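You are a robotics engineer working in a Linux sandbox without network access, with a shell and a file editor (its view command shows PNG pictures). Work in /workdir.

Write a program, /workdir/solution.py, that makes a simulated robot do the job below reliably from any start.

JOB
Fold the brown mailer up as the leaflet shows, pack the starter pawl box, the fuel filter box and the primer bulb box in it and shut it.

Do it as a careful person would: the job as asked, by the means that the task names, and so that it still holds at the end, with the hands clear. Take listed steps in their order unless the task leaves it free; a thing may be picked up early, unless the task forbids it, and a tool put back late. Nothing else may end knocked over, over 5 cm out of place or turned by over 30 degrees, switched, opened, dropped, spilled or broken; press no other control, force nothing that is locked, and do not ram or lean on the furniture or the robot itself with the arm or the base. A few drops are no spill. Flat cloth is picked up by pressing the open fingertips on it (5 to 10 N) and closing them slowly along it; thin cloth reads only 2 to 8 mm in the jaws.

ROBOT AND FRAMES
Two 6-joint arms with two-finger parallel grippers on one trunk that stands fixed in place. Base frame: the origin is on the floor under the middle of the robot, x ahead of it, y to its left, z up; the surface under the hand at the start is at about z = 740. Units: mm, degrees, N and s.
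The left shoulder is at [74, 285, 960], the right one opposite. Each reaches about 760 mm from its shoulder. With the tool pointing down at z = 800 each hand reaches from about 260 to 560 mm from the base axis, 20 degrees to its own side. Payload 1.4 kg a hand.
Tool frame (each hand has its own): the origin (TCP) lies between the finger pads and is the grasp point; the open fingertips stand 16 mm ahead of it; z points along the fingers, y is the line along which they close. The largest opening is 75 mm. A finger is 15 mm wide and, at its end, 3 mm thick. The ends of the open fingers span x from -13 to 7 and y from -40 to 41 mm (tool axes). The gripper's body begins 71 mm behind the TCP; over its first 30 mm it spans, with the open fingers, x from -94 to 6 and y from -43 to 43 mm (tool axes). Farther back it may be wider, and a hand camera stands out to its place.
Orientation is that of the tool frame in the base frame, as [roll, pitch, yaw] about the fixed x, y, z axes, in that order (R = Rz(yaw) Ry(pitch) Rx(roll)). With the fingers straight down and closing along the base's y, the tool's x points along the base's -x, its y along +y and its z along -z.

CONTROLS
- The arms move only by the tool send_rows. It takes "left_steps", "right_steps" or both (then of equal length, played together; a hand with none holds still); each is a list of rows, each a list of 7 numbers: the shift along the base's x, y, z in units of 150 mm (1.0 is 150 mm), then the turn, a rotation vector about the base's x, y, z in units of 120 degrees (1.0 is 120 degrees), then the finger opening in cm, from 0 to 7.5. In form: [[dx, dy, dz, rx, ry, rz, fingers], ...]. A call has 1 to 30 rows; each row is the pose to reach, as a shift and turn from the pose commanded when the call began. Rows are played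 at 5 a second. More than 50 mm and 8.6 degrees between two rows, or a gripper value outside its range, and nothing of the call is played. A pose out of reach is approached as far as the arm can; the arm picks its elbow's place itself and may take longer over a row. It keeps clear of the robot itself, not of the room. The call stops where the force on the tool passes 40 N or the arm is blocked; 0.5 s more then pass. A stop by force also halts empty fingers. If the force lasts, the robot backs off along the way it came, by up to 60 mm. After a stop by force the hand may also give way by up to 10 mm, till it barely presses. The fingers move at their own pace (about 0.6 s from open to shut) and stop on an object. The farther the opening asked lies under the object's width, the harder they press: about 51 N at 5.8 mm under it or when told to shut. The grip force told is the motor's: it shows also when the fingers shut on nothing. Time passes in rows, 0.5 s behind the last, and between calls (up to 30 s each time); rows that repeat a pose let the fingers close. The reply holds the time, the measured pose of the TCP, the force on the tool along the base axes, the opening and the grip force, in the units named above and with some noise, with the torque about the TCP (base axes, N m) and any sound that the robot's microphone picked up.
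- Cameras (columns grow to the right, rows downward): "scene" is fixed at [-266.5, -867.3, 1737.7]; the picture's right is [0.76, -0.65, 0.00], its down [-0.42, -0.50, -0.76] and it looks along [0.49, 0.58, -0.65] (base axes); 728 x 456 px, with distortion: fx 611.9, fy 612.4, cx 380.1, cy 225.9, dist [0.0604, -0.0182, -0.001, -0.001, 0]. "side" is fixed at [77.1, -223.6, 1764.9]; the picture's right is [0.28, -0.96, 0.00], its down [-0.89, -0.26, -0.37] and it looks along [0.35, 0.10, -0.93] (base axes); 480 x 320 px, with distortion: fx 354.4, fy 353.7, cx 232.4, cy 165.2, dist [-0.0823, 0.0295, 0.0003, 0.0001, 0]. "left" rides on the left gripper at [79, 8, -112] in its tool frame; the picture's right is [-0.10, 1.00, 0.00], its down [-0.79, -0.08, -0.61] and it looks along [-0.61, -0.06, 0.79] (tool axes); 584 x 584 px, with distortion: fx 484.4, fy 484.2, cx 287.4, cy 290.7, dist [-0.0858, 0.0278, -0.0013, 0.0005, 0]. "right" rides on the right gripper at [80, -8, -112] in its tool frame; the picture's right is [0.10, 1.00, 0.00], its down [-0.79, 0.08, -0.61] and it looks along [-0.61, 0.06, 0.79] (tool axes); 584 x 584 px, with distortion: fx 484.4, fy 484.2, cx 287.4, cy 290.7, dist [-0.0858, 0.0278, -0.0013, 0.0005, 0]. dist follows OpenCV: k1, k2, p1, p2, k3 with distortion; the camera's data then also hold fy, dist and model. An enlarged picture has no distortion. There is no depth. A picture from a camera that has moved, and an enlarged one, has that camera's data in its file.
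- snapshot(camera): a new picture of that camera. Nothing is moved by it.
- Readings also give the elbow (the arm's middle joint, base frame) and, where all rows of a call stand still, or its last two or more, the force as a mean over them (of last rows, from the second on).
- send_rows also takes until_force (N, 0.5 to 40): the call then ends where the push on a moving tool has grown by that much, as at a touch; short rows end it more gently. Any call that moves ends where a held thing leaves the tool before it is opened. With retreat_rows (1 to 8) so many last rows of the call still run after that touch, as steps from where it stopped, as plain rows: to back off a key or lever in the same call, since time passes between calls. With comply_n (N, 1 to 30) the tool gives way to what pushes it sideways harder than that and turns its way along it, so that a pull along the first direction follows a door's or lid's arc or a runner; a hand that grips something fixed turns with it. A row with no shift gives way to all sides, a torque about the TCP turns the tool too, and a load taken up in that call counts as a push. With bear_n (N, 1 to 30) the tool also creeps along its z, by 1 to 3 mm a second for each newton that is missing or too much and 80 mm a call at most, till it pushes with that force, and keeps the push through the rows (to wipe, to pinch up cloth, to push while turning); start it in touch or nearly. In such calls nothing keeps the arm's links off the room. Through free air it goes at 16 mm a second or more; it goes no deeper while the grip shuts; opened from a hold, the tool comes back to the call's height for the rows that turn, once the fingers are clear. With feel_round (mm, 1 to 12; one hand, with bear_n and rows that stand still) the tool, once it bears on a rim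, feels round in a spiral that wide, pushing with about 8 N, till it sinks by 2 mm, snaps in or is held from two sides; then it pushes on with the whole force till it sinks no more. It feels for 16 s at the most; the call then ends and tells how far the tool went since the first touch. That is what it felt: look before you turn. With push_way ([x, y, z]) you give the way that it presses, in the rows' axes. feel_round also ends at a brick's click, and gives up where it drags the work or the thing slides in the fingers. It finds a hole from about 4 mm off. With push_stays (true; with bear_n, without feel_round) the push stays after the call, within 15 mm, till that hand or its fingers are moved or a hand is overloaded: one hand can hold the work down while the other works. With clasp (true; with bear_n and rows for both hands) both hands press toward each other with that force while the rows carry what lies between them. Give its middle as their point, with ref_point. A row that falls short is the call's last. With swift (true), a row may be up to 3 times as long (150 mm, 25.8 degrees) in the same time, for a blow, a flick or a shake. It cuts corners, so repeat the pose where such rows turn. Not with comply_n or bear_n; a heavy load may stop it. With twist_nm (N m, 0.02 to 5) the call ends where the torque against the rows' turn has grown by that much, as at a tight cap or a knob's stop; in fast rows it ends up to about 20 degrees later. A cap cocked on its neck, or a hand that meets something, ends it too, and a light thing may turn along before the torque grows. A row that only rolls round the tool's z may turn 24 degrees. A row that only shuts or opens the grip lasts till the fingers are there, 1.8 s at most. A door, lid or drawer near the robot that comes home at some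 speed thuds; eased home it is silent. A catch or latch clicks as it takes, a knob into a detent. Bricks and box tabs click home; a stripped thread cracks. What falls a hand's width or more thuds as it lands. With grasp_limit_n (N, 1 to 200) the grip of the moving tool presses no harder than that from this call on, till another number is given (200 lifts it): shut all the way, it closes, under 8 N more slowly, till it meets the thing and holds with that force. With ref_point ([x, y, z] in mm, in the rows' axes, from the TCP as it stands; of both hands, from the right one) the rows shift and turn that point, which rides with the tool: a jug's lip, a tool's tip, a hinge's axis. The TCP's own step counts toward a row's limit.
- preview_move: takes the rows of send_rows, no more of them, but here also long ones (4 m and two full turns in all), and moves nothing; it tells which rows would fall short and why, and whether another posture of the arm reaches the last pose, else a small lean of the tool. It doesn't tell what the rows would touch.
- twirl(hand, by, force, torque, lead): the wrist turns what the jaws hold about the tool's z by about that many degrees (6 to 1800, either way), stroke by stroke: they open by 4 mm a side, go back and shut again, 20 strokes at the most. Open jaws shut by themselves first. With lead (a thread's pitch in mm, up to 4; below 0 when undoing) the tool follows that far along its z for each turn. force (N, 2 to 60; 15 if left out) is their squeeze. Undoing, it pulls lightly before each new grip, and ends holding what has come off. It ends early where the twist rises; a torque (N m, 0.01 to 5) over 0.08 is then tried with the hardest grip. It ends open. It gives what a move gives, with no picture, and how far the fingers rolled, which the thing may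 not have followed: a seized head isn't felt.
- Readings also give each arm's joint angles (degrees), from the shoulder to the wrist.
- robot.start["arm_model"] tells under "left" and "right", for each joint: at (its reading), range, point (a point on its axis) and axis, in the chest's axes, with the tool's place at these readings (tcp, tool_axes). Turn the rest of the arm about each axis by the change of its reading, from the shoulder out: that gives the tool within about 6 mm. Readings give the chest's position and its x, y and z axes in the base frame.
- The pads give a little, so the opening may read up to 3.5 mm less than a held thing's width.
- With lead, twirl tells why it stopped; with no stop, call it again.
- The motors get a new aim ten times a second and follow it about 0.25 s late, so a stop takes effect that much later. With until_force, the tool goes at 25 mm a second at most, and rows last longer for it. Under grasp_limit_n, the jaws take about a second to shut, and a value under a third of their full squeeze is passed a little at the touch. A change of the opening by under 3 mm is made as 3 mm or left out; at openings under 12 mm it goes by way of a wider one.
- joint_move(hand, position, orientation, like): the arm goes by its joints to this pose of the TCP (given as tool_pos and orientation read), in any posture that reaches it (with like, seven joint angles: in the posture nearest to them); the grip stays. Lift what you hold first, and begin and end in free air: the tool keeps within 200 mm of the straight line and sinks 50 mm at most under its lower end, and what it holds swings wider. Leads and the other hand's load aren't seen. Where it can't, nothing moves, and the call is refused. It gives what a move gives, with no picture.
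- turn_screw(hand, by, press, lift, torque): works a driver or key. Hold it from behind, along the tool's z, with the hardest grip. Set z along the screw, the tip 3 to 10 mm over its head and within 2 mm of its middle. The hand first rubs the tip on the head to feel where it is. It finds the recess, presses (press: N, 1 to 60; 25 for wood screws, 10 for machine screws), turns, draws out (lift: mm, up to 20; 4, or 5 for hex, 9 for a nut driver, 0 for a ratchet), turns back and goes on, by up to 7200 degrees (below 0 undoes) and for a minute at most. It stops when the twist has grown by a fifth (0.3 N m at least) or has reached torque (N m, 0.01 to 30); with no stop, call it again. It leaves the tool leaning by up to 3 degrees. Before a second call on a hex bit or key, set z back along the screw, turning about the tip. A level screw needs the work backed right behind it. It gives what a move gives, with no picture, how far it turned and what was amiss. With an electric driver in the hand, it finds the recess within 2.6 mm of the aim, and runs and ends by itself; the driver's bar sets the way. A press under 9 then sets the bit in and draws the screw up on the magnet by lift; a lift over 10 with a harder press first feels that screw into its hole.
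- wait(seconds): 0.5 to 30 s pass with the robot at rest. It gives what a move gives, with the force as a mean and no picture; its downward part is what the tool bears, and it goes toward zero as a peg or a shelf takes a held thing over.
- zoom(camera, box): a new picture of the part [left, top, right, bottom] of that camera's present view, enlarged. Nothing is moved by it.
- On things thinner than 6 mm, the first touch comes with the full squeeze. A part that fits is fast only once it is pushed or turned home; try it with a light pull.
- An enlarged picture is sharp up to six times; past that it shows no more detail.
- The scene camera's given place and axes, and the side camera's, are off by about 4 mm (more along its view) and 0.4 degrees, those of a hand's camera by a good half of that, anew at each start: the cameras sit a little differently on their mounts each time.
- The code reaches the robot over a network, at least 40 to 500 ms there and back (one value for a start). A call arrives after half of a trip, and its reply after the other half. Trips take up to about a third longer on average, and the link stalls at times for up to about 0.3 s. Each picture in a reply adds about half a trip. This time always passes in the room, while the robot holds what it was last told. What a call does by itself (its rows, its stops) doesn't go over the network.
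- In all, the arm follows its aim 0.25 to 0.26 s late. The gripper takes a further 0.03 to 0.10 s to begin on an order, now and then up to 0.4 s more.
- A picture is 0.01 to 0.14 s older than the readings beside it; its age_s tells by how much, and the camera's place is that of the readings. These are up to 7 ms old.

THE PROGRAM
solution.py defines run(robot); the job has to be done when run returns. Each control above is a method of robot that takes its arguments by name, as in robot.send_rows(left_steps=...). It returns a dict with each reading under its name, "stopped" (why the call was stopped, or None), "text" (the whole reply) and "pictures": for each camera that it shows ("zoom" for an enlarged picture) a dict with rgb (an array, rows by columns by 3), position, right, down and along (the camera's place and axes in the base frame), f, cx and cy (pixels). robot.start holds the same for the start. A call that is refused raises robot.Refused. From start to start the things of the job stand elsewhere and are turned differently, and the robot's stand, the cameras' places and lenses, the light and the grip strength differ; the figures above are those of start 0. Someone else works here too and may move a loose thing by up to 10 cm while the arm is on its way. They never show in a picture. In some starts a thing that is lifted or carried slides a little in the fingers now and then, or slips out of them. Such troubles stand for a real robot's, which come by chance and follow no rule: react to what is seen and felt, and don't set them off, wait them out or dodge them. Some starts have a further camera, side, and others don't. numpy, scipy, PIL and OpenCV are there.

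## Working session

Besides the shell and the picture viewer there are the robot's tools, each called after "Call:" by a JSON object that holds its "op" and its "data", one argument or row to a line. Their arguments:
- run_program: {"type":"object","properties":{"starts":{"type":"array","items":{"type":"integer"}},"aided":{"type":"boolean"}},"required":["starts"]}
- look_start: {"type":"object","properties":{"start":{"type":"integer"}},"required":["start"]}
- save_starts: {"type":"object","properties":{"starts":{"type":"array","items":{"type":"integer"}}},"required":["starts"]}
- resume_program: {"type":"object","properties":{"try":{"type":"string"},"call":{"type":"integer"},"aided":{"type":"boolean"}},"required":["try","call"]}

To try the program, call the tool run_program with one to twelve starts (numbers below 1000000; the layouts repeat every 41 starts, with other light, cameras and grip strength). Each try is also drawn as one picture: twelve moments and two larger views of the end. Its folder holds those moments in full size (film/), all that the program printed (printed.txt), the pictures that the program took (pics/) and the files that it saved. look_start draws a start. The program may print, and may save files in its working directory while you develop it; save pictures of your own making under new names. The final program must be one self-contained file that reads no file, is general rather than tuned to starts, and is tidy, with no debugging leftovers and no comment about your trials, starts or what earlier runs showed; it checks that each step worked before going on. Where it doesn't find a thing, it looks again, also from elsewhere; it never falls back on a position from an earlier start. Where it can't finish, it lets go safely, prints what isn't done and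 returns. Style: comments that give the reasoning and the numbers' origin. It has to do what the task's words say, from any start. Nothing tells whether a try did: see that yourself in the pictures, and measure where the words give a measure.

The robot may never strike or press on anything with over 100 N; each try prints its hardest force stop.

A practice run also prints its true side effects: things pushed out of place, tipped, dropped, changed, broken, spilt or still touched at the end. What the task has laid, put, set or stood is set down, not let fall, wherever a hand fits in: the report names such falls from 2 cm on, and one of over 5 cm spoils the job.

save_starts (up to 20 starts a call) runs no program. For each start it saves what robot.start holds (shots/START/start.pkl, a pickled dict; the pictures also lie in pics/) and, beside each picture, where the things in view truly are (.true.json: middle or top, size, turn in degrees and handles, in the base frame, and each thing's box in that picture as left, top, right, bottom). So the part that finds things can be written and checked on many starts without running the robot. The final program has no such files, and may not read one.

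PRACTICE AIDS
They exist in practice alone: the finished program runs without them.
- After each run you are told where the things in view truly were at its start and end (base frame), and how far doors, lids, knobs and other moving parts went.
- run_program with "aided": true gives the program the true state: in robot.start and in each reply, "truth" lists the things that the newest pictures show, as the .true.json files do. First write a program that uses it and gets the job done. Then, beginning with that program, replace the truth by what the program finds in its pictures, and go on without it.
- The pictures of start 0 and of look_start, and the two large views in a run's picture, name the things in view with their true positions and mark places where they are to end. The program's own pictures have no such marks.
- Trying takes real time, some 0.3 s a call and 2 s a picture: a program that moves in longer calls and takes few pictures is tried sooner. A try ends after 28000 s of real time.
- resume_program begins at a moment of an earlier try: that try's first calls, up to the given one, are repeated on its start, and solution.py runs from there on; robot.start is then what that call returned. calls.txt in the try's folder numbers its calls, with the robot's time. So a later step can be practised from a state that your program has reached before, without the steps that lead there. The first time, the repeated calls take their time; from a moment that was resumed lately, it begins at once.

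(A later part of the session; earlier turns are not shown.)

```bash
cd /workdir; cat dev/harness.py dev/mk.sh dev/load.py dev/dry.py dev/show.sh dev/mont.py; cat /tmp/e.py; ls runs | tail -30; ls runs/082_start41 runs/082_start41/* | head -60
```

```text
# ======== development harness
import pickle, base64, zlib, time
np.set_printoptions(precision=1, suppress=True, linewidth=200)
def print(*a):
    with open('log.txt','a') as f: f.write(' '.join(str(x) for x in a)+'\n')
def truth(r): return {t['name'].replace('brown mailer ','').replace('brown mailer','M'):t for t in r.get('truth',[])}
SHORT={'front wall':'F','back wall':'B','lid':'L','tuck flap':'T','right outer wall':'RO','right wall top':'RT','right inner wall':'RI','left outer wall':'LO','left wall top':'LT','left inner wall':'LI','right front ear':'RFe','right back ear':'RBe','left front ear':'LFe','left back ear':'LBe','right lid wing':'Rw','left lid wing':'Lw'}
def angles(r):
    t=truth(r); m=t.get('M',{})
    return f"M{[int(x) for x in m.get('centre',[])]} {m.get('yaw')} t{m.get('tilt')} "+' '.join(f"{SHORT[k]}={t[k]['now']:.1f}" for k in SHORT if k in t and abs(t[k]['now'])>0.4)
class Rec:
    def __init__(s,robot): s._r=robot; s.start=robot.start; s.Refused=robot.Refused; s.log=[('start',{},robot.start)]
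    def __getattr__(s,n):
        if n.startswith('__'): raise AttributeError(n)
        def f(**k):
            r=getattr(s._r,n)(**k); s.log.append((n,k,r)); return r
        return f
    def save(s): pickle.dump(s.log,open('rec.pkl','wb'))
def true_mailer(r,old=None):
    t=truth(r); m=t['M']; M=Mailer(*m['centre'][:2],m['yaw'],old and old.angles)
    for k,n in NAMES.items():
        if k in t: M.angles[n]=t[k]['now']
    return M
NAMES={'front wall':'front','back wall':'back','lid':'lid','tuck flap':'tuck','right outer wall':'outerR','right wall top':'topR','right inner wall':'innerR','left outer wall':'outerL','left wall top':'topL','left inner wall':'innerL','right front ear':'frontearR','right back ear':'backearR','left front ear':'frontearL','left back ear':'backearL','right lid wing':'wingR','left lid wing':'wingL'}
def dump(job,tag):
    r=job.rig.robot; job.rig.robot=None; rep=job.rig.reply; job.rig.reply=None
    def flat(o):
        if isinstance(o,(Rig,Arm,ArmModel,Step,Mailer,Sample,Job,Stance,Box,Bench)): return {'__c':type(o).__name__,**{k:flat(v) for k,v in o.__dict__.items()}}
        if isinstance(o,dict): return {k:flat(v) for k,v in o.items()}
        if isinstance(o,list): return [flat(v) for v in o]
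        return o
    open(f'state_{tag}.txt','w').write(base64.b85encode(zlib.compress(pickle.dumps(flat(job)))).decode())
    job.rig.robot=r; job.rig.reply=rep; print('CHECKPOINT',tag,'clock',rep['clock'],'calls',len(r.log)-1)
def restore(robot,text):
    def un(o):
        if isinstance(o,dict) and '__c' in o:
            x=object.__new__(globals()[o['__c']]); x.__dict__.update({k:un(v) for k,v in o.items() if k!='__c'}); return x
        if isinstance(o,dict): return {k:un(v) for k,v in o.items()}
        if isinstance(o,list): return [un(v) for v in o]
        return o
    job=un(pickle.loads(zlib.decompress(base64.b85decode(text)))); fresh=Job(robot)
    for k,v in fresh.__dict__.items(): job.__dict__.setdefault(k,v)
    for k,v in fresh.rig.__dict__.items(): job.rig.__dict__.setdefault(k,v)
    for a in job.rig.arms.values(): a.step.push=np.r_[a.step.push,0,0,0][:6]
    job.rig.robot=robot; job.rig.reply=robot.start; return job
def say(job,tag,*hands):
    g=job.rig; m=job.mailer
    print(tag,*[f"{h[0]} {m.local(g.arms[h].pose()[0])} miss {g.miss(h)@m.axes} F{g.arms[h].push()@m.axes} o{g.arms[h].gap:.0f}" for h in hands],angles(g.reply),*g.heard); g.heard.clear()
def peek(job,X,half=70,cam='scene'):
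    v=View(PICS[cam]); c=v.project(X); H,W=v.rgb.shape[:2]; hw=half*W/H; c=np.clip(c,[hw,half],[W-hw,H-half])
    return job.rig.robot.zoom(camera=cam,box=[int(c[0]-hw),int(c[1]-half),int(c[0]+hw),int(c[1]+half)])
Job.note=lambda j,tag,*h: say(j,tag,*h)
FING=np.array([(0,2,-5,5),(-6,4,-22,10),(-8,9,-45,14),(-32,10,-52,13),(-10,13,-70,16),(-45,13,-70,16),(-80,13,-76,14)],float)
BODY=np.array([(-10,30,-92,17),(-10,-30,-92,17),(-78,30,-92,17),(-78,-30,-92,17),(-44,25,-95,21),(-44,-25,-95,21),(-82,0,-112,16),(-44,0,-125,30),(-44,0,-160,30),(20,2,-138,6),(50,5,-138,6),(86,8,-137,16)],float)
def balls(side,q,op):
    P,R,pts,ax=chain(side,q)
    b=np.vstack([(FING+[0,op/2,0,0])*[1,s,1,1] for s in(1,-1)]+[BODY*[1,side,1,1]])
    return np.vstack([P+b[:,:3]@R.T,pts[4],pts[4]+68*ax[4],pts[3],(pts[3]+pts[4])/2]),np.r_[b[:,3],36,33,42,36]
def armgap(ql,ol,qr,orr,fingers=True):
    c1,r1=balls(1,ql,ol); c2,r2=balls(-1,qr,orr); D=np.linalg.norm(c1[:,None]-c2,axis=2)-r1[:,None]-r2
    if not fingers: D[:14,:14]=999; D[[0,1,7,8]]=999; D[:,[0,1,7,8]]=999
    return D.min()
def posed(name,P,R,op,push=(0,0,0),finger=0):
    a=Arm(name); a.model=ArmModel(a.side,np.zeros(23)); q=inverse(a.side,np.asarray(P,float)-finger*op/2*R[:,1],R)
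    return None if q is None else (q,q+a.load(q,np.asarray(push,float))*(1/STIFFNESS+ArmModel(1).flex),op)
def report(l,r):
    if l is None or r is None: return 'unreachable'
    return f"margin {margin(l[0]):.0f}/{margin(l[1]):.0f} {margin(r[0]):.0f}/{margin(r[1]):.0f} body {body_clearance(1,l[1]):.0f} {body_clearance(-1,r[1]):.0f} gap real {armgap(l[0],l[2],r[0],r[2]):.0f} cmd {armgap(l[1],l[2],r[1],r[2],False):.0f}"
_old_lost=Rig.lost_track
def _lost(self,names):
    if 'held thing left' in str(self.reply['stopped']): return _old_lost(self,names)
    raise Trouble('STOP '+str(self.reply['stopped'])+str([l for l in self.reply['text'].split('\n') if 'reach' in l]))
Rig.lost_track=_lost
PICS={}
def run(robot):
    robot=Rec(robot)
    try:
        if 'STATE' in globals():
            j=restore(robot,STATE); PICS['scene']=robot.snapshot(camera='scene')['pictures']['scene']
        else: j=Job(robot); PICS['scene']=robot.start['pictures']['scene']
        Rig.note=lambda g,tag,*h: say(j,tag,*h)
        experiment(robot,j,j.rig,j.mailer)
    except Exception:
        import traceback; print(traceback.format_exc()[-900:]); print(robot.log[-1][2]['text'][:400])
    for n,k,r in robot.log:
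        r.pop('pictures',None) if n not in('snapshot','zoom','start') else None
    robot.save()
def look(j,tag='',cam='side'):
    j.rig.robot.snapshot(camera=cam); j.rig.take(j.rig.robot.wait(seconds=.5)); j.mailer=true_mailer(j.rig.reply,j.mailer); say(j,tag)
def adopt(j):
    for n,a in j.rig.arms.items(): a.read(j.rig.reply)
Job.log=lambda j,*a: print(*[np.round(x,1) if isinstance(x,(float,list,np.ndarray)) else x for x in a])
#!/bin/bash
# mk.sh [run-prefix tag]
cd /workdir; cat src/*.py dev/harness.py /tmp/e.py > solution.py
if [ -n "$1" ]; then d=$(ls -d runs/$1* | head -1); echo "STATE='''$(cat $d/state_$2.txt)'''" >> solution.py; grep "CHECKPOINT $2 " $d/log.txt; tail -1 $d/calls.txt; fi
python3 -m py_compile solution.py
import glob,os,builtins
exec(compile(''.join(open(_f).read() for _f in sorted(glob.glob('/workdir/src/*.py'))+['/workdir/dev/harness.py']),'all','exec'))
print=builtins.print
def load_job(prefix,tag):
    d=sorted(glob.glob(f'/workdir/runs/{prefix}*'))[0]; L=pickle.load(open(d+'/rec.pkl','rb'))
    n=int([l for l in open(d+'/log.txt') if l.startswith('CHECKPOINT '+tag+' ')][0].split()[-1])
    class R: start=[r for _,k,r in L[:n+1] if 'left_tool_pos' in r][-1]
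    return restore(R,open(f'{d}/state_{tag}.txt').read())
def chart_picture(j,extra=()):
    b=j.bench; im=np.zeros((*b.inland.shape,3),np.uint8); im[b.inland>0]=(120,120,0); im[b.free==0]=(255,255,255)
    for cells,col in extra: im[cells]=im[cells]//2+np.array(col,np.uint8)//2
    im[Chart.draw(j.mailer.faces())]=(60,120,180)
    for k,x in j.boxes.items(): im[Chart.draw(x.faces())]={YELLOW:(0,255,255),BLUE:(255,0,0),GREEN:(0,255,0)}[PARTS[k][0]]
    return im[::-1,::-1].copy()
# dry.py run-prefix : plays solution.py on a kinematic stand-in, from the last reply of that run
import sys,pickle,glob,os,runpy,numpy as np,copy
from scipy.spatial.transform import Rotation
os.makedirs('/tmp/dry',exist_ok=True); d=sorted(glob.glob(f'/workdir/runs/{sys.argv[1]}*'))[0]
L=pickle.load(open(d+'/rec.pkl','rb')); os.chdir('/tmp/dry'); open('log.txt','w')
G=runpy.run_path('/workdir/solution.py')
last=[r for n,k,r in L if 'left_tool_pos' in r][-1]
clock0=None
if 'STATE' in G:
    tag=[f for f in glob.glob(d+'/state_*.txt') if open(f).read()==G['STATE']][0].split('state_')[1][:-4]
    n=int([l for l in open(d+'/log.txt') if l.startswith('CHECKPOINT '+tag+' ')][0].split()[-1]); last=[r for _,k,r in L[:n+1] if 'left_tool_pos' in r][-1]
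pics={}
for n,k,r in L: pics.update(r.get('pictures',{}))
base=pickle.load(open('/workdir/shots/2/start.pkl','rb'))['pictures']
class Fake:
    class Refused(Exception): pass
    def __init__(s):
        s.r=dict(last,stopped=None,text='',pictures={**base,**pics,'zoom':base['scene']}); s.start=s.r; s.n=0; s.t0=s.r['clock']
        s.cmd={}
        if 'STATE' in G:
            j=G['restore'](s,G['STATE'])
            for n,a in j.rig.arms.items():
                P,R=G['chain'](a.side,a.aim)[:2]; s.cmd[n]=(P-16*R[:,2],R)
    def out(s,dt):
        s.r=dict(s.r,clock=s.r['clock']+dt); s.n+=1
        for n,(P,R) in s.cmd.items(): s.r[n+'_tool_pos']=list(P); s.r[n+'_orientation']=list(Rotation.from_matrix(R).as_euler('xyz',degrees=True))
        return dict(s.r)
    def joint_move(s,hand,position,orientation,like=None):
        s.cmd[hand]=np.array(position),Rotation.from_euler('xyz',orientation,degrees=True).as_matrix(); return s.out(3)
    def send_rows(s,**k):
        for n in('left','right'):
            if n+'_steps' in k:
                rows=k[n+'_steps']; r=np.array(rows[-1]); P,R=s.cmd[n]; s.cmd[n]=P+150*r[:3],Rotation.from_rotvec(np.radians(120*r[3:6])).as_matrix()@R; s.r[n+'_opening']=r[6]*10
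        return s.out(.8+.2*len(rows))
    def wait(s,seconds): return s.out(seconds+.3)
    def snapshot(s,**k): return s.out(.4)
    zoom=snapshot
f=Fake(); G['run'](f); t=open('log.txt').read()
print(t if len(sys.argv)>2 else '\n'.join(l for l in t.split('\n') if ' miss [' not in l)); print('calls',f.n,'time',round(f.r['clock']-f.t0))
#!/bin/bash
d=$(ls -dt /workdir/runs/* | head -1); echo $d; date; cat $d/log.txt 2>/dev/null | sed -E 's/ (RT|RI|Rw|Lw|LT|LI|RO|LO|T|L|LBe|RBe)=-?[01]\.[0-9]//g; s/, 74[12]\]/]/; s/ t0//; s/\[ +/[/g; s/  +/ /g' | grep -v "${1:-zzzz}" | sed -E "s/ (${2:-zz})=[0-9.]+//g"
tail -5 $d/printed.txt
import sys,glob,cv2,numpy as np,os
# usage: mont.py run cols width [pattern|indices]
run=sys.argv[1]
if run=='last': run=sorted(glob.glob('/workdir/runs/*'),key=os.path.getmtime)[-1]
else: run=sorted(glob.glob(f'/workdir/runs/{run}*'))[0]
cols=int(sys.argv[2]); W=int(sys.argv[3])
fs=sorted(glob.glob(run+'/pics/*.png'))
fs=[f for f in fs if not os.path.basename(f).startswith('000')]
for a in sys.argv[4:]:
    if a=='film': fs=sorted(glob.glob(run+'/film/*.png'))
    elif ':' in a: fs=fs[slice(*[int(x) if x else None for x in a.split(':')])]
    elif a[0].isdigit(): fs=[fs[int(x)] for x in a.split(',') if x]
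    else: fs=[f for f in fs if any(x in os.path.basename(f) for x in a.split(','))]
ims=[]
for f in fs:
    im=cv2.imread(f); im=cv2.resize(im,(W,int(im.shape[0]*W/im.shape[1])),interpolation=cv2.INTER_AREA)
    cv2.putText(im,os.path.basename(f)[:-4],(3,14),0,0.5,(0,255,255),1); ims.append(im)
rows=[]
for i in range(0,len(ims),cols):
    r=ims[i:i+cols]; H=max(x.shape[0] for x in r)
    r=[np.pad(x,((0,H-x.shape[0]),(0,0),(0,0))) for x in r]+[np.zeros((H,W,3),np.uint8)]*(cols-len(r))
    rows.append(np.hstack(r))
cv2.imwrite('/tmp/m.png',np.vstack(rows)); print(run,len(ims))
def experiment(robot,j,g,m):
    t0=time.process_time()
    j.take_stock(); j.rig.take(robot.wait(seconds=.5))
    print('cpu',time.process_time()-t0,'clock',g.reply['clock'])
    for n,a in g.arms.items(): print(n,a.model.numbers)
    for k,b in j.boxes.items(): print(k,b.centre,b.yaw,b.fit)
    for v in j.views: del v.smooth
    pickle.dump([v.__dict__|{'stance':v.stance.__dict__} for v in j.views],open('views.pkl','wb')); del j.views
    dump(j,'stock')
063_start2
064_start2
065_start2
066_start2
067_start2
068_start2
069_start2
070_start2
071_start2
072_start2
073_start2
074_start2
075_start2
076_start2
077_start2
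078_start2
079_start2
080_start2
082_start41
082_start42
082_start44
082_start45
082_start46
082_start47
082_start48
082_start49
082_start50
082_start51
082_start52
082_start53
runs/082_start41/calls.txt
runs/082_start41/film.png
runs/082_start41/log.txt
runs/082_start41/printed.txt
runs/082_start41/rec.pkl
runs/082_start41/solution.py
runs/082_start41/state_stock.txt
runs/082_start41/views.pkl

runs/082_start41:
calls.txt
film
film.png
log.txt
pics
printed.txt
rec.pkl
solution.py
state_stock.txt
views.pkl

runs/082_start41/film:
00_0s.png
01_5s.png
02_17s.png
03_22s.png
04_30s.png
05_43s.png
06_51s.png
07_65s.png
08_71s.png
09_79s.png
10_94s.png
11_97s.png

runs/082_start41/pics:
000_left.json
000_left.png
000_right.json
000_right.png
000_scene.json
000_scene.png
000_side.json
000_side.png
004_left.json
004_left.png
006_right.json
006_right.png
008_left.json
008_left.png
009_right.json
009_right.png
012_left.json
012_left.png
013_right.json
013_right.png
015_left.json
015_left.png
016_right.json
016_right.png
```

View /workdir/runs/082_start41/film.png

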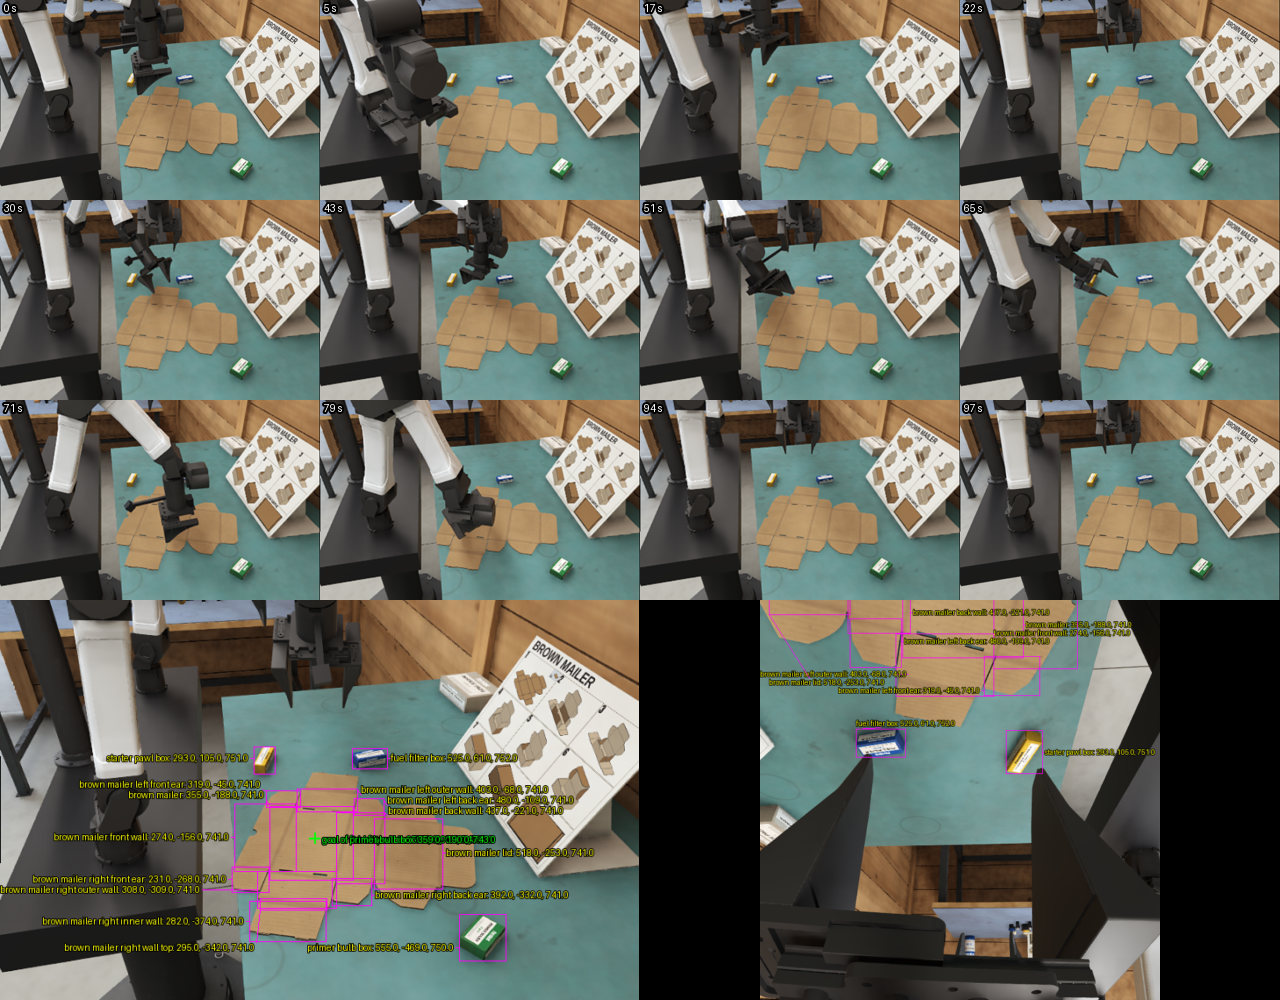

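```bash
cd /workdir; nproc; free -g | head -2; for d in runs/082_*; do echo $d; grep -E "calibrated|box " $d/log.txt | cut -c1-220; done | head -80; cat runs/047_start2/solution.py | sed -n '/def experiment/,$p' | cut -c1-220 | grep -v STATE | head -60
```

```text
2
               total        used        free      shared  buff/cache   available
Mem:               3           0           3           0           0           3
runs/082_start41
calibrated [ 362.4 -188.6  248.5] lrrlrlr [0.6 0.7 1.3 0.9 0.8 0.6 1.1]
calibrated [ 364.9 -188.2  248.5] lrrlrlrlllllllrrrrrrr [0.8 1.1 1.7 1.  1.4 0.4 1.3 0.9 0.9 1.8 1.6 1.2 1.4 0.8 1.  1.  1.1 1.4 0.7 1.7 1.2]
starter pawl box [302.5 104.1 751. ] 69.8521568134905 0.06755122
fuel filter box [533.8  61.1 752. ] 7.449952311731517 0.103151195
primer bulb box [ 564.  -468.9  750. ] 37.90692211964206 0.23072699
runs/082_start42
calibrated [ 438.8 -121.   248.1] lrrlrlr [1.3 1.2 0.6 1.  0.9 0.7 1.1]
calibrated [ 441.5 -121.   248.3] lrrlrlrlllllllrrrrrrr [ 2.5  1.3  1.   1.9  0.8  1.7  1.1  2.   1.9 70.7  3.9  1.7  3.2  2.7  1.4  0.9  1.5  1.3  1.2  1.3  1.5]
starter pawl box [467.8 237.5 751. ] 51.34208666942368 0.16310176
fuel filter box [369.1 200.5 752. ] 75.16643290469533 0.14780973
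primer bulb box [ 488.2 -470.3  750. ] 18.752788144933263 0.2231276
runs/082_start44
calibrated [ 446.  -223.2  301.6] lrrlrlr [0.6 0.6 0.7 0.7 1.  0.5 1.2]
calibrated [ 447.9 -224.5  301.7] lrrlrlrlllllllrrrrrrr [0.3 0.8 1.6 0.7 0.8 1.3 1.3 0.9 1.8 0.7 1.4 1.4 0.6 2.6 1.1 1.8 1.5 0.7 1.1 2.4 1.3]
starter pawl box [500.1 196.9 751. ] 109.83910651444198 0.058656983
fuel filter box [404.4 303.3 752. ] 115.7203780893481 0.09416616
primer bulb box [ 607.  -518.4  750. ] 113.10585285116242 0.27235007
runs/082_start45
calibrated [ 268.6 -170.5  257.9] rrrlrlr [1.3 0.3 1.7 0.8 0.7 0.6 1.1]
calibrated [ 268.7 -170.3  257.6] rrrlrlrlllllllrrrrrrr [1.4 0.6 1.5 1.2 0.9 0.5 1.5 0.7 1.5 1.8 1.2 1.1 0.8 1.2 1.2 1.  1.2 1.6 1.6 1.1 2. ]
starter pawl box [410.3  63.8 751. ] 68.9116997960084 0.049572017
fuel filter box [284.6 246.5 752. ] 57.3120888255586 0.04864932
primer bulb box [ 462.5 -576.5  750. ] 15.912914336963919 0.22067899
runs/082_start46
calibrated [354.  -77.4 233. ] lrrlrlr [0.6 1.  1.  0.9 0.6 0.5 1. ]
calibrated [353.5 -77.  233.3] lrrlrlrlllllllrrrrrrr [ 1.7  1.1  1.5  1.8  1.7  1.4  0.9  2.8 71.9 47.1  1.5  3.4  1.2  1.9  1.1  1.3  1.2  1.4  1.1  0.6  0.8]
starter pawl box [643.1  91.4 751. ] 167.22297362186168 0.09293933
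fuel filter box [276.5 223.7 752. ] 69.98449575367249 0.089676574
primer bulb box [ 517.3 -354.5  750. ] 23.52808536041109 0.17677109
runs/082_start47
calibrated [ 396.7 -266.2   46.1] rlrrlrlr [1.1 0.8 1.  1.1 0.9 0.9 0.7 0.8]
calibrated [ 397.2 -264.5   46.3] rlrrlrlrlllllllrrrrrrr [1.3 1.  1.3 1.  0.9 0.7 1.5 1.  1.2 1.4 1.7 1.4 1.6 1.5 2.2 1.3 1.5 1.3 0.6 2.4 1.6 1. ]
starter pawl box [323.2  56.8 751. ] 82.74381560479081 0.070110895
fuel filter box [483.3  41.5 752. ] 91.42114399029015 0.13319813
primer bulb box [   0.1 -569.   750. ] 73.11963458559808 0.08852823
runs/082_start48
calibrated [442.   27.9 238.3] lrlrlrlr [0.3 1.  1.4 0.6 0.6 0.4 0.7 0.9]
calibrated [440.8  27.3 238.2] lrlrlrlrlllllllrrrrrrr [0.7 0.9 1.7 1.  1.4 0.9 0.8 1.1 1.8 2.9 1.6 0.8 1.1 1.4 2.2 1.5 1.2 1.1 1.1 1.2 1.7 0.5]
starter pawl box [671.4 148.7 751. ] 73.63762049795884 0.08152949
fuel filter box [665.8 281.6 752. ] 134.74583110208403 0.11239492
primer bulb box [ 403.3 -429.5  750. ] 53.905494535817745 0.15364304
runs/082_start49
calibrated [ 501.2 -155.9   72.4] lrrlrlr [1.4 0.6 0.7 1.  0.6 1.  1.8]
calibrated [ 504.2 -154.8   72.3] lrrlrlrlllllllrrrrrrr [1.4 0.6 0.9 1.1 0.9 1.4 1.7 1.2 1.6 3.3 1.7 3.2 0.8 1.7 1.2 1.1 1.5 1.3 1.7 1.5 0.6]
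starter pawl box [505.4 178.5 751. ] 50.427402171845955 0.0706687
fuel filter box [416.7 213.1 752. ] 94.16270521666722 0.090481445
primer bulb box [ 379.7 -438.8  750. ] 2.702154805490926 0.15811448
runs/082_start50
calibrated [ 443.6 -168.7   80.2] lrrlrlr [1.3 0.9 1.  0.7 0.6 0.8 0.9]
calibrated [ 443.7 -168.4   80.4] lrrlrlrlllllllrrrrrrr [ 2.   1.3  0.9  1.5  1.3  0.6  1.4  1.5 28.8  3.   4.9  1.3  1.6  1.7  1.7  1.2  1.2  1.1  0.9  1.1  1.6]
starter pawl box [243.3 218.  751. ] 114.95884853495606 0.029801086
fuel filter box [542.9 246.4 752. ] 154.7742774269832 0.16050424
primer bulb box [ 331.3 -475.8  750. ] 30.586680564980345 0.18818136
runs/082_start51
calibrated [514.5  75.4  70.1] lrlrlrlr [1.4 0.7 0.4 0.5 1.2 0.9 1.4 0.7]
calibrated [514.6  74.2  70.1] lrlrlrlrlllllllrrrrrrr [1.4 0.6 0.3 0.6 0.7 0.9 0.7 0.7 0.8 1.2 1.5 3.2 1.2 1.2 0.9 1.2 1.2 0.9 1.  1.5 1.3 1.2]
starter pawl box [405.1 372.4 751. ] 134.1028269613307 0.056429453
fuel filter box [291.6 341.1 752. ] 121.67018734423345 0.059587486
primer bulb box [ 259.5 -257.6  750. ] 103.27742588942567 0.08569699
runs/082_start52
calibrated [ 420.2 -150.8  310.5] lrrlrlr [0.5 0.8 1.1 1.  0.7 0.6 1.4]
calibrated [ 417.8 -152.   310.4] lrrlrlrlllllllrrrrrrr [ 0.6  1.   1.7  1.2  1.5  1.   1.1  0.9  0.5  1.2  1.2  1.   0.8  1.2  1.6  1.1  1.5 16.9 41.2  1.4  2.2]
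starter pawl box [496.6 227.6 751. ] 157.85962234394725 0.0522572
fuel filter box [682.  102.8 752. ] 57.077964479522066 0.1227294
primer bulb box [ 645.6 -373.9  750. ] 125.8263596985501 0.20990057
runs/082_start53
calibrated [387.4 -89.8 325.1] lrlrlrlr [0.6 0.9 0.8 0.3 0.8 0.8 0.7 0.9]
calibrated [387.5 -91.4 325.1] lrlrlrlrlllllllrrrrrrr [0.8 1.  0.6 0.8 0.9 1.4 0.9 1.  1.8 2.6 0.9 1.1 1.1 1.5 1.5 1.2 1.1 1.1 0.7 0.5 0.9 0.6]
starter pawl box [297.3 169.9 751. ] 108.07843479309653 0.04484324
fuel filter box [395.1 298.1 752. ] 65.1125287416669 0.089901
primer bulb box [ 473.  -315.8  750. ] 78.25616158239966 0.21197867
def experiment(robot,j,g,m):
    g.take(robot.start)
    for n in HANDS: g.arms[n].opening=75.; s=j.rest(n); g.jump(n,s.P+[0,0,5],s.R)
    m.angles.update(front=84,back=78); look(j)
    for k in range(3):
        if j.carry(Mailer(405,0,-90)): break
    print(j.mailer.x,j.mailer.y,j.mailer.yaw); look(j,'A')
    peek(j,j.mailer.at(0,0,60),110)
    dump(j,'A')
    j.hold_floor('left'); say(j,'hold','left')
    j.fold_ear('right','back'); j.fold_ear('right','front'); j.park('right')
    look(j,'ears');peek(j,j.mailer.at(0,0,60),110)
    dump(j,'earsR')
```

```bash
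cd /workdir; for n in 040 041 042 043 044 045 046; do echo "== $n"; sed -n '/^def experiment/,$p' runs/${n}_*/solution.py | grep -v "^STATE" | wc -l; done; sed -n '/^def experiment/,$p' runs/046_*/solution.py | grep -v "^STATE" | cut -c1-260; sed -n '/^def experiment/,$p' runs/045_*/solution.py | grep -v "^STATE" | cut -c1-260
```

```text
== 040
0
== 041
17
== 042
10
== 043
10
== 044
28
== 045
13
== 046
13
def experiment(robot,j,g,m):
    g.take(robot.start)
    for n in HANDS: g.arms[n].opening=75.; s=j.rest(n); g.jump(n,s.P+[0,0,5],s.R)
    m.angles.update(front=84,back=78); look(j)
    for k in range(3):
        if j.carry(Mailer(405,0,-90)): break
    print(j.mailer.x,j.mailer.y,j.mailer.yaw); look(j,'A')
    peek(j,j.mailer.at(0,0,60),110)
    dump(j,'A')
    j.hold_floor('left'); say(j,'hold','left')
    j.fold_ear('right','back'); j.fold_ear('right','front'); j.park('right')
    look(j,'ears');peek(j,j.mailer.at(0,0,60),110)
    dump(j,'earsR')
def experiment(robot,j,g,m):
    g.take(robot.start)
    for n in HANDS: g.arms[n].opening=75.; s=j.rest(n); g.jump(n,s.P+[0,0,5],s.R)
    m.angles.update(front=84,back=78); look(j)
    for k in range(3):
        if j.carry(Mailer(405,0,-90)): break
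    print(j.mailer.x,j.mailer.y,j.mailer.yaw); look(j,'A')
    peek(j,j.mailer.at(0,0,60),110)
    dump(j,'A')
    j.hold_floor('left'); say(j,'hold','left')
    j.fold_ear('right','back'); j.fold_ear('right','front'); j.park('right')
    look(j,'ears');peek(j,j.mailer.at(0,0,60),110)
    dump(j,'earsR')
```

```bash
cd /workdir; for n in 041 043 044; do echo "== $n"; sed -n '/^def experiment/,$p' runs/${n}_*/solution.py | grep -v "^STATE" | cut -c1-240; done; cat runs/044_*/log.txt | cut -c1-150 | sed -E 's/\[ +/[/g; s/  +/ /g' | head -50
```

```text
== 041
def experiment(robot,j,g,m):
    F,B='left','right'
    robot.snapshot(camera='side')
    b=Crease(m,'back',aside=50); K=lambda a: leaning(b.out,a,BACKWARD)
    j.crack(B,b,229,26,6,2)
    g.move(**{B: [Step(b.at(253, 50), K(52), 0), Step(b.at(246, 12))]})
    say(j,'a',B); print(g.arms[B].force)
    for r in (244,236,228,220,212,203):
        g.move(**{B: Step(b.at(r, 2), push=-2 * UP)}, speed=10); say(j,f'r{r}',B); print(g.arms[B].force, g.reply['right_wrist_torque'],np.degrees(g.arms[B].q))
    robot.snapshot(camera='side')
    dump(j,'under')
    j.sweep(B,b,[(r,a,K(np.interp(a,[90,130],[52,70]))) for r,a in ((203,8),(203,18),(203,30),(200,45),(195,60),(180,75),(140,85),(100,90),(70,95),(48,100),(48,112),(48,124),(48,135),(48,144),(48,150),(48,152))],200,most=20)
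    robot.snapshot(camera='side'); peek(j,m.at(0,0,60),90)
    g.move(**{B:[Step(b.polar(48,a,TOUCH),push=b.turned(0,-f,a)) for a,f in ((145,8),(120,3),(95,1),(70,0))]+[Step(b.at(110,60))]},speed=12)
    say(j,'released',F,B)
    robot.snapshot(camera='side'); g.take(robot.wait(seconds=.5)); say(j,'end')
    dump(j,'walls')
== 043
def experiment(robot,j,g,m):
    v=View(PICS['scene']); c=np.array([450,-500,BENCH+230.]); d=unit(c-v.C); z0=unit(cross(d,UP)); out=[]
    for tag,s in (('-x',-1),('+x',1)):
        best=max([(margin(g.arms['right'].model.joints(c+80*(turn(d,a)@z0),tool_axes(turn(d,a)@z0,x=s*d))),a) for a in range(0,360,10) if (turn(d,a)@z0)[0]>-.3]); print(tag,best)
        if best[0]<2: continue
        z=turn(d,best[1])@z0; R=tool_axes(z,x=s*d); P=c+80*z
        for op in (0,75):
            g.move(right=Step(P,R,op),by_joints=True,speed=35,pause=3)
            p=peek(j,c+R@[-30,0,10],62)['pictures']['zoom']; out.append((tag,op,p,g.arms['right'].pose()))
    pickle.dump(out,open('hand.pkl','wb'))
== 044
def experiment(robot,j,g,m):
    F,B='left','right'
    robot.snapshot(camera='side')
    j.lift_off(F); say(j,'off',F)
    robot.snapshot(camera='side'); g.take(robot.wait(seconds=.5))
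    m=j.mailer=true_mailer(g.reply)
    c=Crease(m,'front',-20); b=Crease(m,'back',-20)
    g.move(**{F:[Step(c.at(60,110)),Step(c.polar(48,50,12),c.leaning(55),0)],B:[Step(b.at(80,60),b.leaning(55)),Step(b.polar(48,40,12))]})
    for a,f in ((70,1),(85,2),(100,3),(115,4),(130,5),(142,8),(150,13)):
        t=np.interp(a,[70,130],[55,70])
        g.move(**{n:Step(k.polar(48,a,TOUCH),k.leaning(t),push=k.turned(0,-f,a)) for n,k in ((F,c),(B,b))},speed=12); say(j,f'squeeze {a}',F,B)
    robot.snapshot(camera='side')
    g.move(**{n:[Step(k.polar(48,a,TOUCH),push=k.turned(0,-f,a)) for a,f in ((145,5),(120,3),(95,1),(70,0))]+[Step(k.at(110,60))] for n,k in ((F,c),(B,b))},speed=14); say(j,'released',F,B)
    g.move(**{F:Step(c.at(140,120)),B:Step(b.at(220,120))}); j.park(F,B)
    T=[truth(robot.start),truth(g.reply)]
    shift_box(j,'left',dict(centre=[390,234,752],yaw=-103),np.array([420,470,BENCH+6]))
    shift_box(j,'left',dict(centre=[261,216,752],yaw=105),np.array([310,470,BENCH+6]))
    j.park(F)
    robot.snapshot(camera='side'); g.take(robot.wait(seconds=.5)); j.mailer=true_mailer(g.reply); say(j,'walls')
    for k in range(3):
        if j.carry(Mailer(405,0,-90)): break
    robot.snapshot(camera='side'); g.take(robot.wait(seconds=.5)); say(j,'A'); print(j.mailer.x,j.mailer.y,j.mailer.yaw); j.mailer=true_mailer(g.reply)
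    peek(j,j.mailer.at(0,0,60),110)
    dump(j,'A')
    j.hold_floor('left'); say(j,'hold','left')
    j.fold_ear('right','back'); j.fold_ear('right','front'); j.park('right')
    robot.snapshot(camera='side');peek(j,j.mailer.at(0,0,60),110)
    dump(j,'earsR')
off l [-27.1 -22.1 99.7] miss [0.9 -1.6 -5.3] F[-0. -0.2 0.8] o4 M[372, -56, 741] 165.0 t0 F=64.6 B=69.9 L=-3.0 T=-1.4 RFe=-7.4 LFe=-7.4 Rw=1.1
squeeze 70 l [-17.9 -75.9 43.6] miss [2.1 1.8 -1.3] F[0. 0.3 -0.1] o0 r [-17.8 76.1 47.1] miss [2.2 -1.5 2.2] F[-0.3 -0.6 -0.2] o0 M[373, -5
squeeze 85 l [-19. -62.4 50.2] miss [1. 3.3 1.3] F[0.1 1. -0.1] o0 r [-19. 65. 49.6] miss [1. -0.7 0.8] F[-0.5 -1.8 0.6] o0 M[374, -55, 
squeeze 100 l [-17.3 -50.2 48.1] miss [2.7 2.9 -1.5] F[0.2 1.5 -0.1] o0 r [-19.8 52.6 49.1] miss [0.2 -0.5 -0.6] F[-0.1 -2.7 -0.3] o0 M[374, -
squeeze 115 l [-17.7 -38.8 44. ] miss [2.3 2. -3.1] F[-0. 2.2 -0.6] o0 r [-19.8 40.7 44.3] miss [0.2 -0. -2.8] F[0.2 -2. -0.3] o0 M[374, -
squeeze 130 l [-18.1 -27.1 36.8] miss [1.9 2.4 -4.7] F[-0.8 2.6 -0.7] o0 r [-18.9 30.8 35.2] miss [1.1 1.3 -6.3] F[0.1 -2.6 -0.5] o0 M[374, -
squeeze 142 l [-17.4 -21.3 32. ] miss [2.6 0.5 -3. ] F[-0.6 4.6 -4.9] o0 r [-18.5 24.6 30.4] miss [1.5 2.8 -4.6] F[-0.7 -6.7 -4.5] o0 M[374, -
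squeeze 150 l [-16.9 -18.4 31.3] miss [3.1 -1. 1.4] F[-1. 7.4 -10.6] o0 r [-17.2 21.6 29.3] miss [2.8 4.2 -0.5] F[-0.7 -10.5 -11.3] o0 M[
released l [-19.7 -165.7 60.2] miss [0.3 0.8 0.2] F[0.1 -0.4 0. ] o0 r [-18.6 165.9 59.6] miss [1.4 -0.6 -0.4] F[0.5 1.2 0.5] o0 M[373, -55, 74
box l [60.9 -284. 3.7] miss [3.2 0.8 -2.3] F[0. 0. 0.] o33 M[373, -55, 741] 165.0 t0 F=83.9 L=-2.9 T=-1.4 RT=1.0 RI=1.0 RFe=-7.5 RBe=-0.7 LFe=
box l [179.8 -234.6 3.5] miss [2.2 -0.5 -2.5] F[0. 0. 0.] o26 M[373, -55, 741] 165.0 t0 F=83.9 B=77.7 L=-2.9 T=-1.4 RT=1.0 RI=1.0 RFe=-7.5 RBe=-0
walls M[373, -55, 741] 165.0 t0 B=77.7 L=-2.9 T=-1.4 RFe=-7.5 RBe=-0.7 LBe=-0.7 Rw=1.1
Traceback (most recent call last):
 File "solution.py", line 991, in run
 experiment(robot,j,j.rig,j.mailer)
 ~~~~~~~~~~^^^^^^^^^^^^^^^^^^^^^^^^
 File "solution.py", line 1022, in experiment
 if j.carry(Mailer(405,0,-90)): break
 ~~~~~~~^^^^^^^^^^^^^^^^^^^
 File "solution.py", line 866, in carry
 P, R = poses[0]
 ~~~~~^^^
IndexError: list index out of range

clock: 294.9
left_tool_pos: [248.9, 434.1, 958.8]
left_orientation: [-176.9, 11.6, -163.4]
left_ft_force: [1.0, 0.1, -0.1]
left_mean force: [0.67, 0.12, -0.87]
left_wrist_torque: [0.02, -0.03, -0.01]
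left_opening: 75.0
left_grip_force: 0.1
left_joint angles: [-36.6, -8.8, 0.0, 116.6, 62.4, 83.2, -19.7]
left_elbow: [44.0, 288.0, 1221.1]
right_tool_pos: [244.5, -436.1, 956.7]
right_orientation: [179.9, 10.2, 163.2]
right_ft_force: [0.9, -0.3, 1.0]
right_mean force: [0.39, -0.47, 0.45]
right_wrist_torque: [0.05, 0.04, 0.03]
right_opening: 75.0
right_grip_force: 0.0
right_joint angles: [-35.3, -9.0, 0.0, 117.2, 62.2, 86.7, -18.3]
right_elbow: [43.1, -288.0, 1221.1]
chest position: [-0.0, -0.1, 960.0]
chest axes: [[1.0, 0.0, 0.0], [0.0, 1.0, 0.0], [0.0, 0.0, 1.0]]
```

```bash
cd /workdir; for n in 036 037 038 039; do echo "== $n"; sed -n '/^def experiment/,$p' runs/${n}_*/solution.py | grep -v "^STATE" | cut -c1-240 | head -34; done | tail -64; grep -E "sweep|under|r2[0-9][0-9]|released" runs/041_*/log.txt | sed -E 's/\[ +/[/g; s/  +/ /g; s/M\[.*t0//; s/ (RFe|LFe|Rw|Lw|F)=[-0-9.]+//g' | cut -c1-150
```

```text
== 036
== 037
== 038
== 039
crack 5 5 r230.0 r [-38.5 252. 22.8] miss [1.9 0.8 -0.1] F[0.1 -5.3 1.1] o70  B=2.7 L=2.9 RO=0.5 LBe=0.5
crack 10 10 r230.2 r [-38.1 249.7 42.6] miss [2.3 1.1 -0.1] F[0.1 -5.5 1.4] o70  B=5.2 L=5.8 T=1.4 RO=0.5 LBe=0.5
crack 15 15 r229.9 r [-37.7 244.9 62.9] miss [2.7 0.5 0.7] F[0. -5.5 1. ] o70  B=7.6 L=9.2 T=3.1 RO=0.5 LBe=0.5
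crack 20 20 r229.5 r [-37.6 239. 80.8] miss [2.8 0.6 -0.4] F[0. -5.4 0.9] o70  B=10.3 L=11.4 T=4.1 RO=0.5 LBe=0.5
crack 25 25 r228.3 r [-37.1 230.8 98.5] miss [3.4 -0.1 -1.2] F[-0. -5.2 1.5] o70  B=12.5 L=14.8 T=5.7 RO=0.5 LBe=0.5
crack 30 30 r226.6 r [-36.8 220.2 115.5] miss [3.6 -1.5 -2. ] F[-0.1 -4.8 1.4] o70  B=12.6 L=21.4 T=5.9 RO=0.5 LBe=0.5
r244 r [-49. 303.4 3. ] miss [1. 2.9 1. ] F[-0.5 -2.1 -3. ] o0  L=3.9 RO=0.5
r236 r [-50.2 300.5 3. ] miss [-0.2 8. 1. ] F[-0.1 -4.4 -5.1] o0  L=3.9 RO=0.5
r228 r [-52.2 295.6 2.9] miss [-2.2 11.1 0.9] F[-0.1 -5.2 -5.7] o0  L=3.9 RO=0.5
r220 r [-54. 288.8 2.6] miss [-4. 12.3 0.6] F[-0. -5.5 -5.7] o0  L=3.9 RO=0.5
r212 r [-55.8 281.6 2.4] miss [-5.8 13.1 0.4] F[0. -5.7 -5.8] o0  L=3.9 RO=0.5
r203 r [-55.6 279.1 2.5] miss [-5.6 19.6 0.5] F[0.1 -9.8 -9.4] o0  L=4.0 RO=0.5
CHECKPOINT under clock 184.9 calls 20
sweep 203 8 M200 lag 11.4 at 5 r [-55.4 278.6 16.1] miss [-5.4 20.4 -8.7] F[0.5 -8.3 -2.9] o0  L=8.9 RO=0.5
sweep 203 18 M630 lag -5.5 at 20 r [-54.8 251. 65.2] miss [-4.8 -0.1 5.8] F[0.6 -2.7 -0.1] o0  B=9.4 L=16.6 T=3.0 RO=0.5
sweep 203 30 M464 lag -4.2 at 31 r [-53.7 232.7 102.2] miss [-3.7 -2.1 3.6] F[0.5 -1. 0.9] o0  B=17.6 L=19.6 T=3.5 RO=0.5
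sweep 200 45 M352 lag -2.4 at 46 r [-51.7 200.3 141.6] miss [-1.7 -1.2 2.2] F[0.4 -1.4 0.2] o0  B=29.8 L=21.0 T=3.9 RO=0.5
sweep 195 60 M289 lag -1.7 at 61 r [-49.2 157.2 169.5] miss [0.8 -1.1 1.6] F[-0.2 -1.6 -0.1] o0  B=44.8 L=21.0 T=3.9 RO=0.5
sweep 180 75 M238 lag 0.3 at 75 r [-49.9 108.6 175.5] miss [0.1 0.7 1.4] F[-0.2 -2.4 -1.4] o0  B=60.2 L=20.3 T=2.7 RO=0.5
sweep 140 85 M248 lag -0.8 at 85 r [-50. 73.1 142.9] miss [-0. -0.6 2.3] F[-0.1 -2.6 -1.5] o0  B=73.6 L=18.0 T=1.5 RO=0.5
sweep 100 90 M222 lag -0.9 at 90 r [-49.8 60.6 104.8] miss [0.2 -0.9 3.3] F[-0.6 -2.8 -1.3] o0  B=82.2 L=15.1 T=1.5
sweep 70 95 M198 lag -0.6 at 95 r [-51.8 54.6 74. ] miss [-1.8 -0.8 2.3] F[0.1 -2.8 -0.5] o0  B=90.1 L=11.4 T=1.5 RO=0.5
sweep 48 100 M186 lag -1.0 at 101 r [-50. 52. 49.7] miss [0. -1.1 0.1] F[-0.6 -0.9 1.8] o0  B=94.7 L=9.0 T=1.4 RO=0.5
sweep 48 112 M166 lag 0.5 at 111 r [-51.5 45.6 43.1] miss [-1.5 2.4 -4.7] F[-0.2 -1.9 0.7] o0  B=102.8 L=9.0 RO=0.5
sweep 48 124 M181 lag 0.4 at 123 r [-50.8 37.9 38.7] miss [-0.8 4.1 -5.4] F[0.1 -4.9 -1.2] o0  B=115.0 L=5.7
sweep 48 135 M193 lag 2.5 at 132 r [-50.1 32.9 35.7] miss [-0.1 6.8 -3.3] F[0.7 -6.9 -2.8] o0  B=123.0 L=-4.6 T=-1.8
sweep 48 144 M241 lag 5.0 at 137 r [-49.9 29.4 33.5] miss [0.1 8.8 -0.2] F[-0.3 -10.1 -5.3] o0  B=128.5 L=-12.2 T=-1.8
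sweep 48 150 M314 lag 8.3 at 139 r [-49.1 28. 33.3] miss [0.9 10.6 3.5] F[-0.7 -12.9 -8. ] o0  B=130.3 L=-15.7 T=-1.4
sweep 48 152 M418 lag 9.5 at 139 r [-48.7 27.3 33.4] miss [1.3 10.8 4.9] F[-1. -14.4 -10. ] o0  B=130.8 L=-16.5 T=-1.4
released l [-30.5 -18.6 4.7] miss [-2.5 1.9 -0.3] F[0.2 1. -16.1] o4 r [-49.1 166.4 58. ] miss [0.9 -0.1 -2. ] F[0.3 0.7 0.4] o0  B=70.0 L=-3.0 T=-1.4
```

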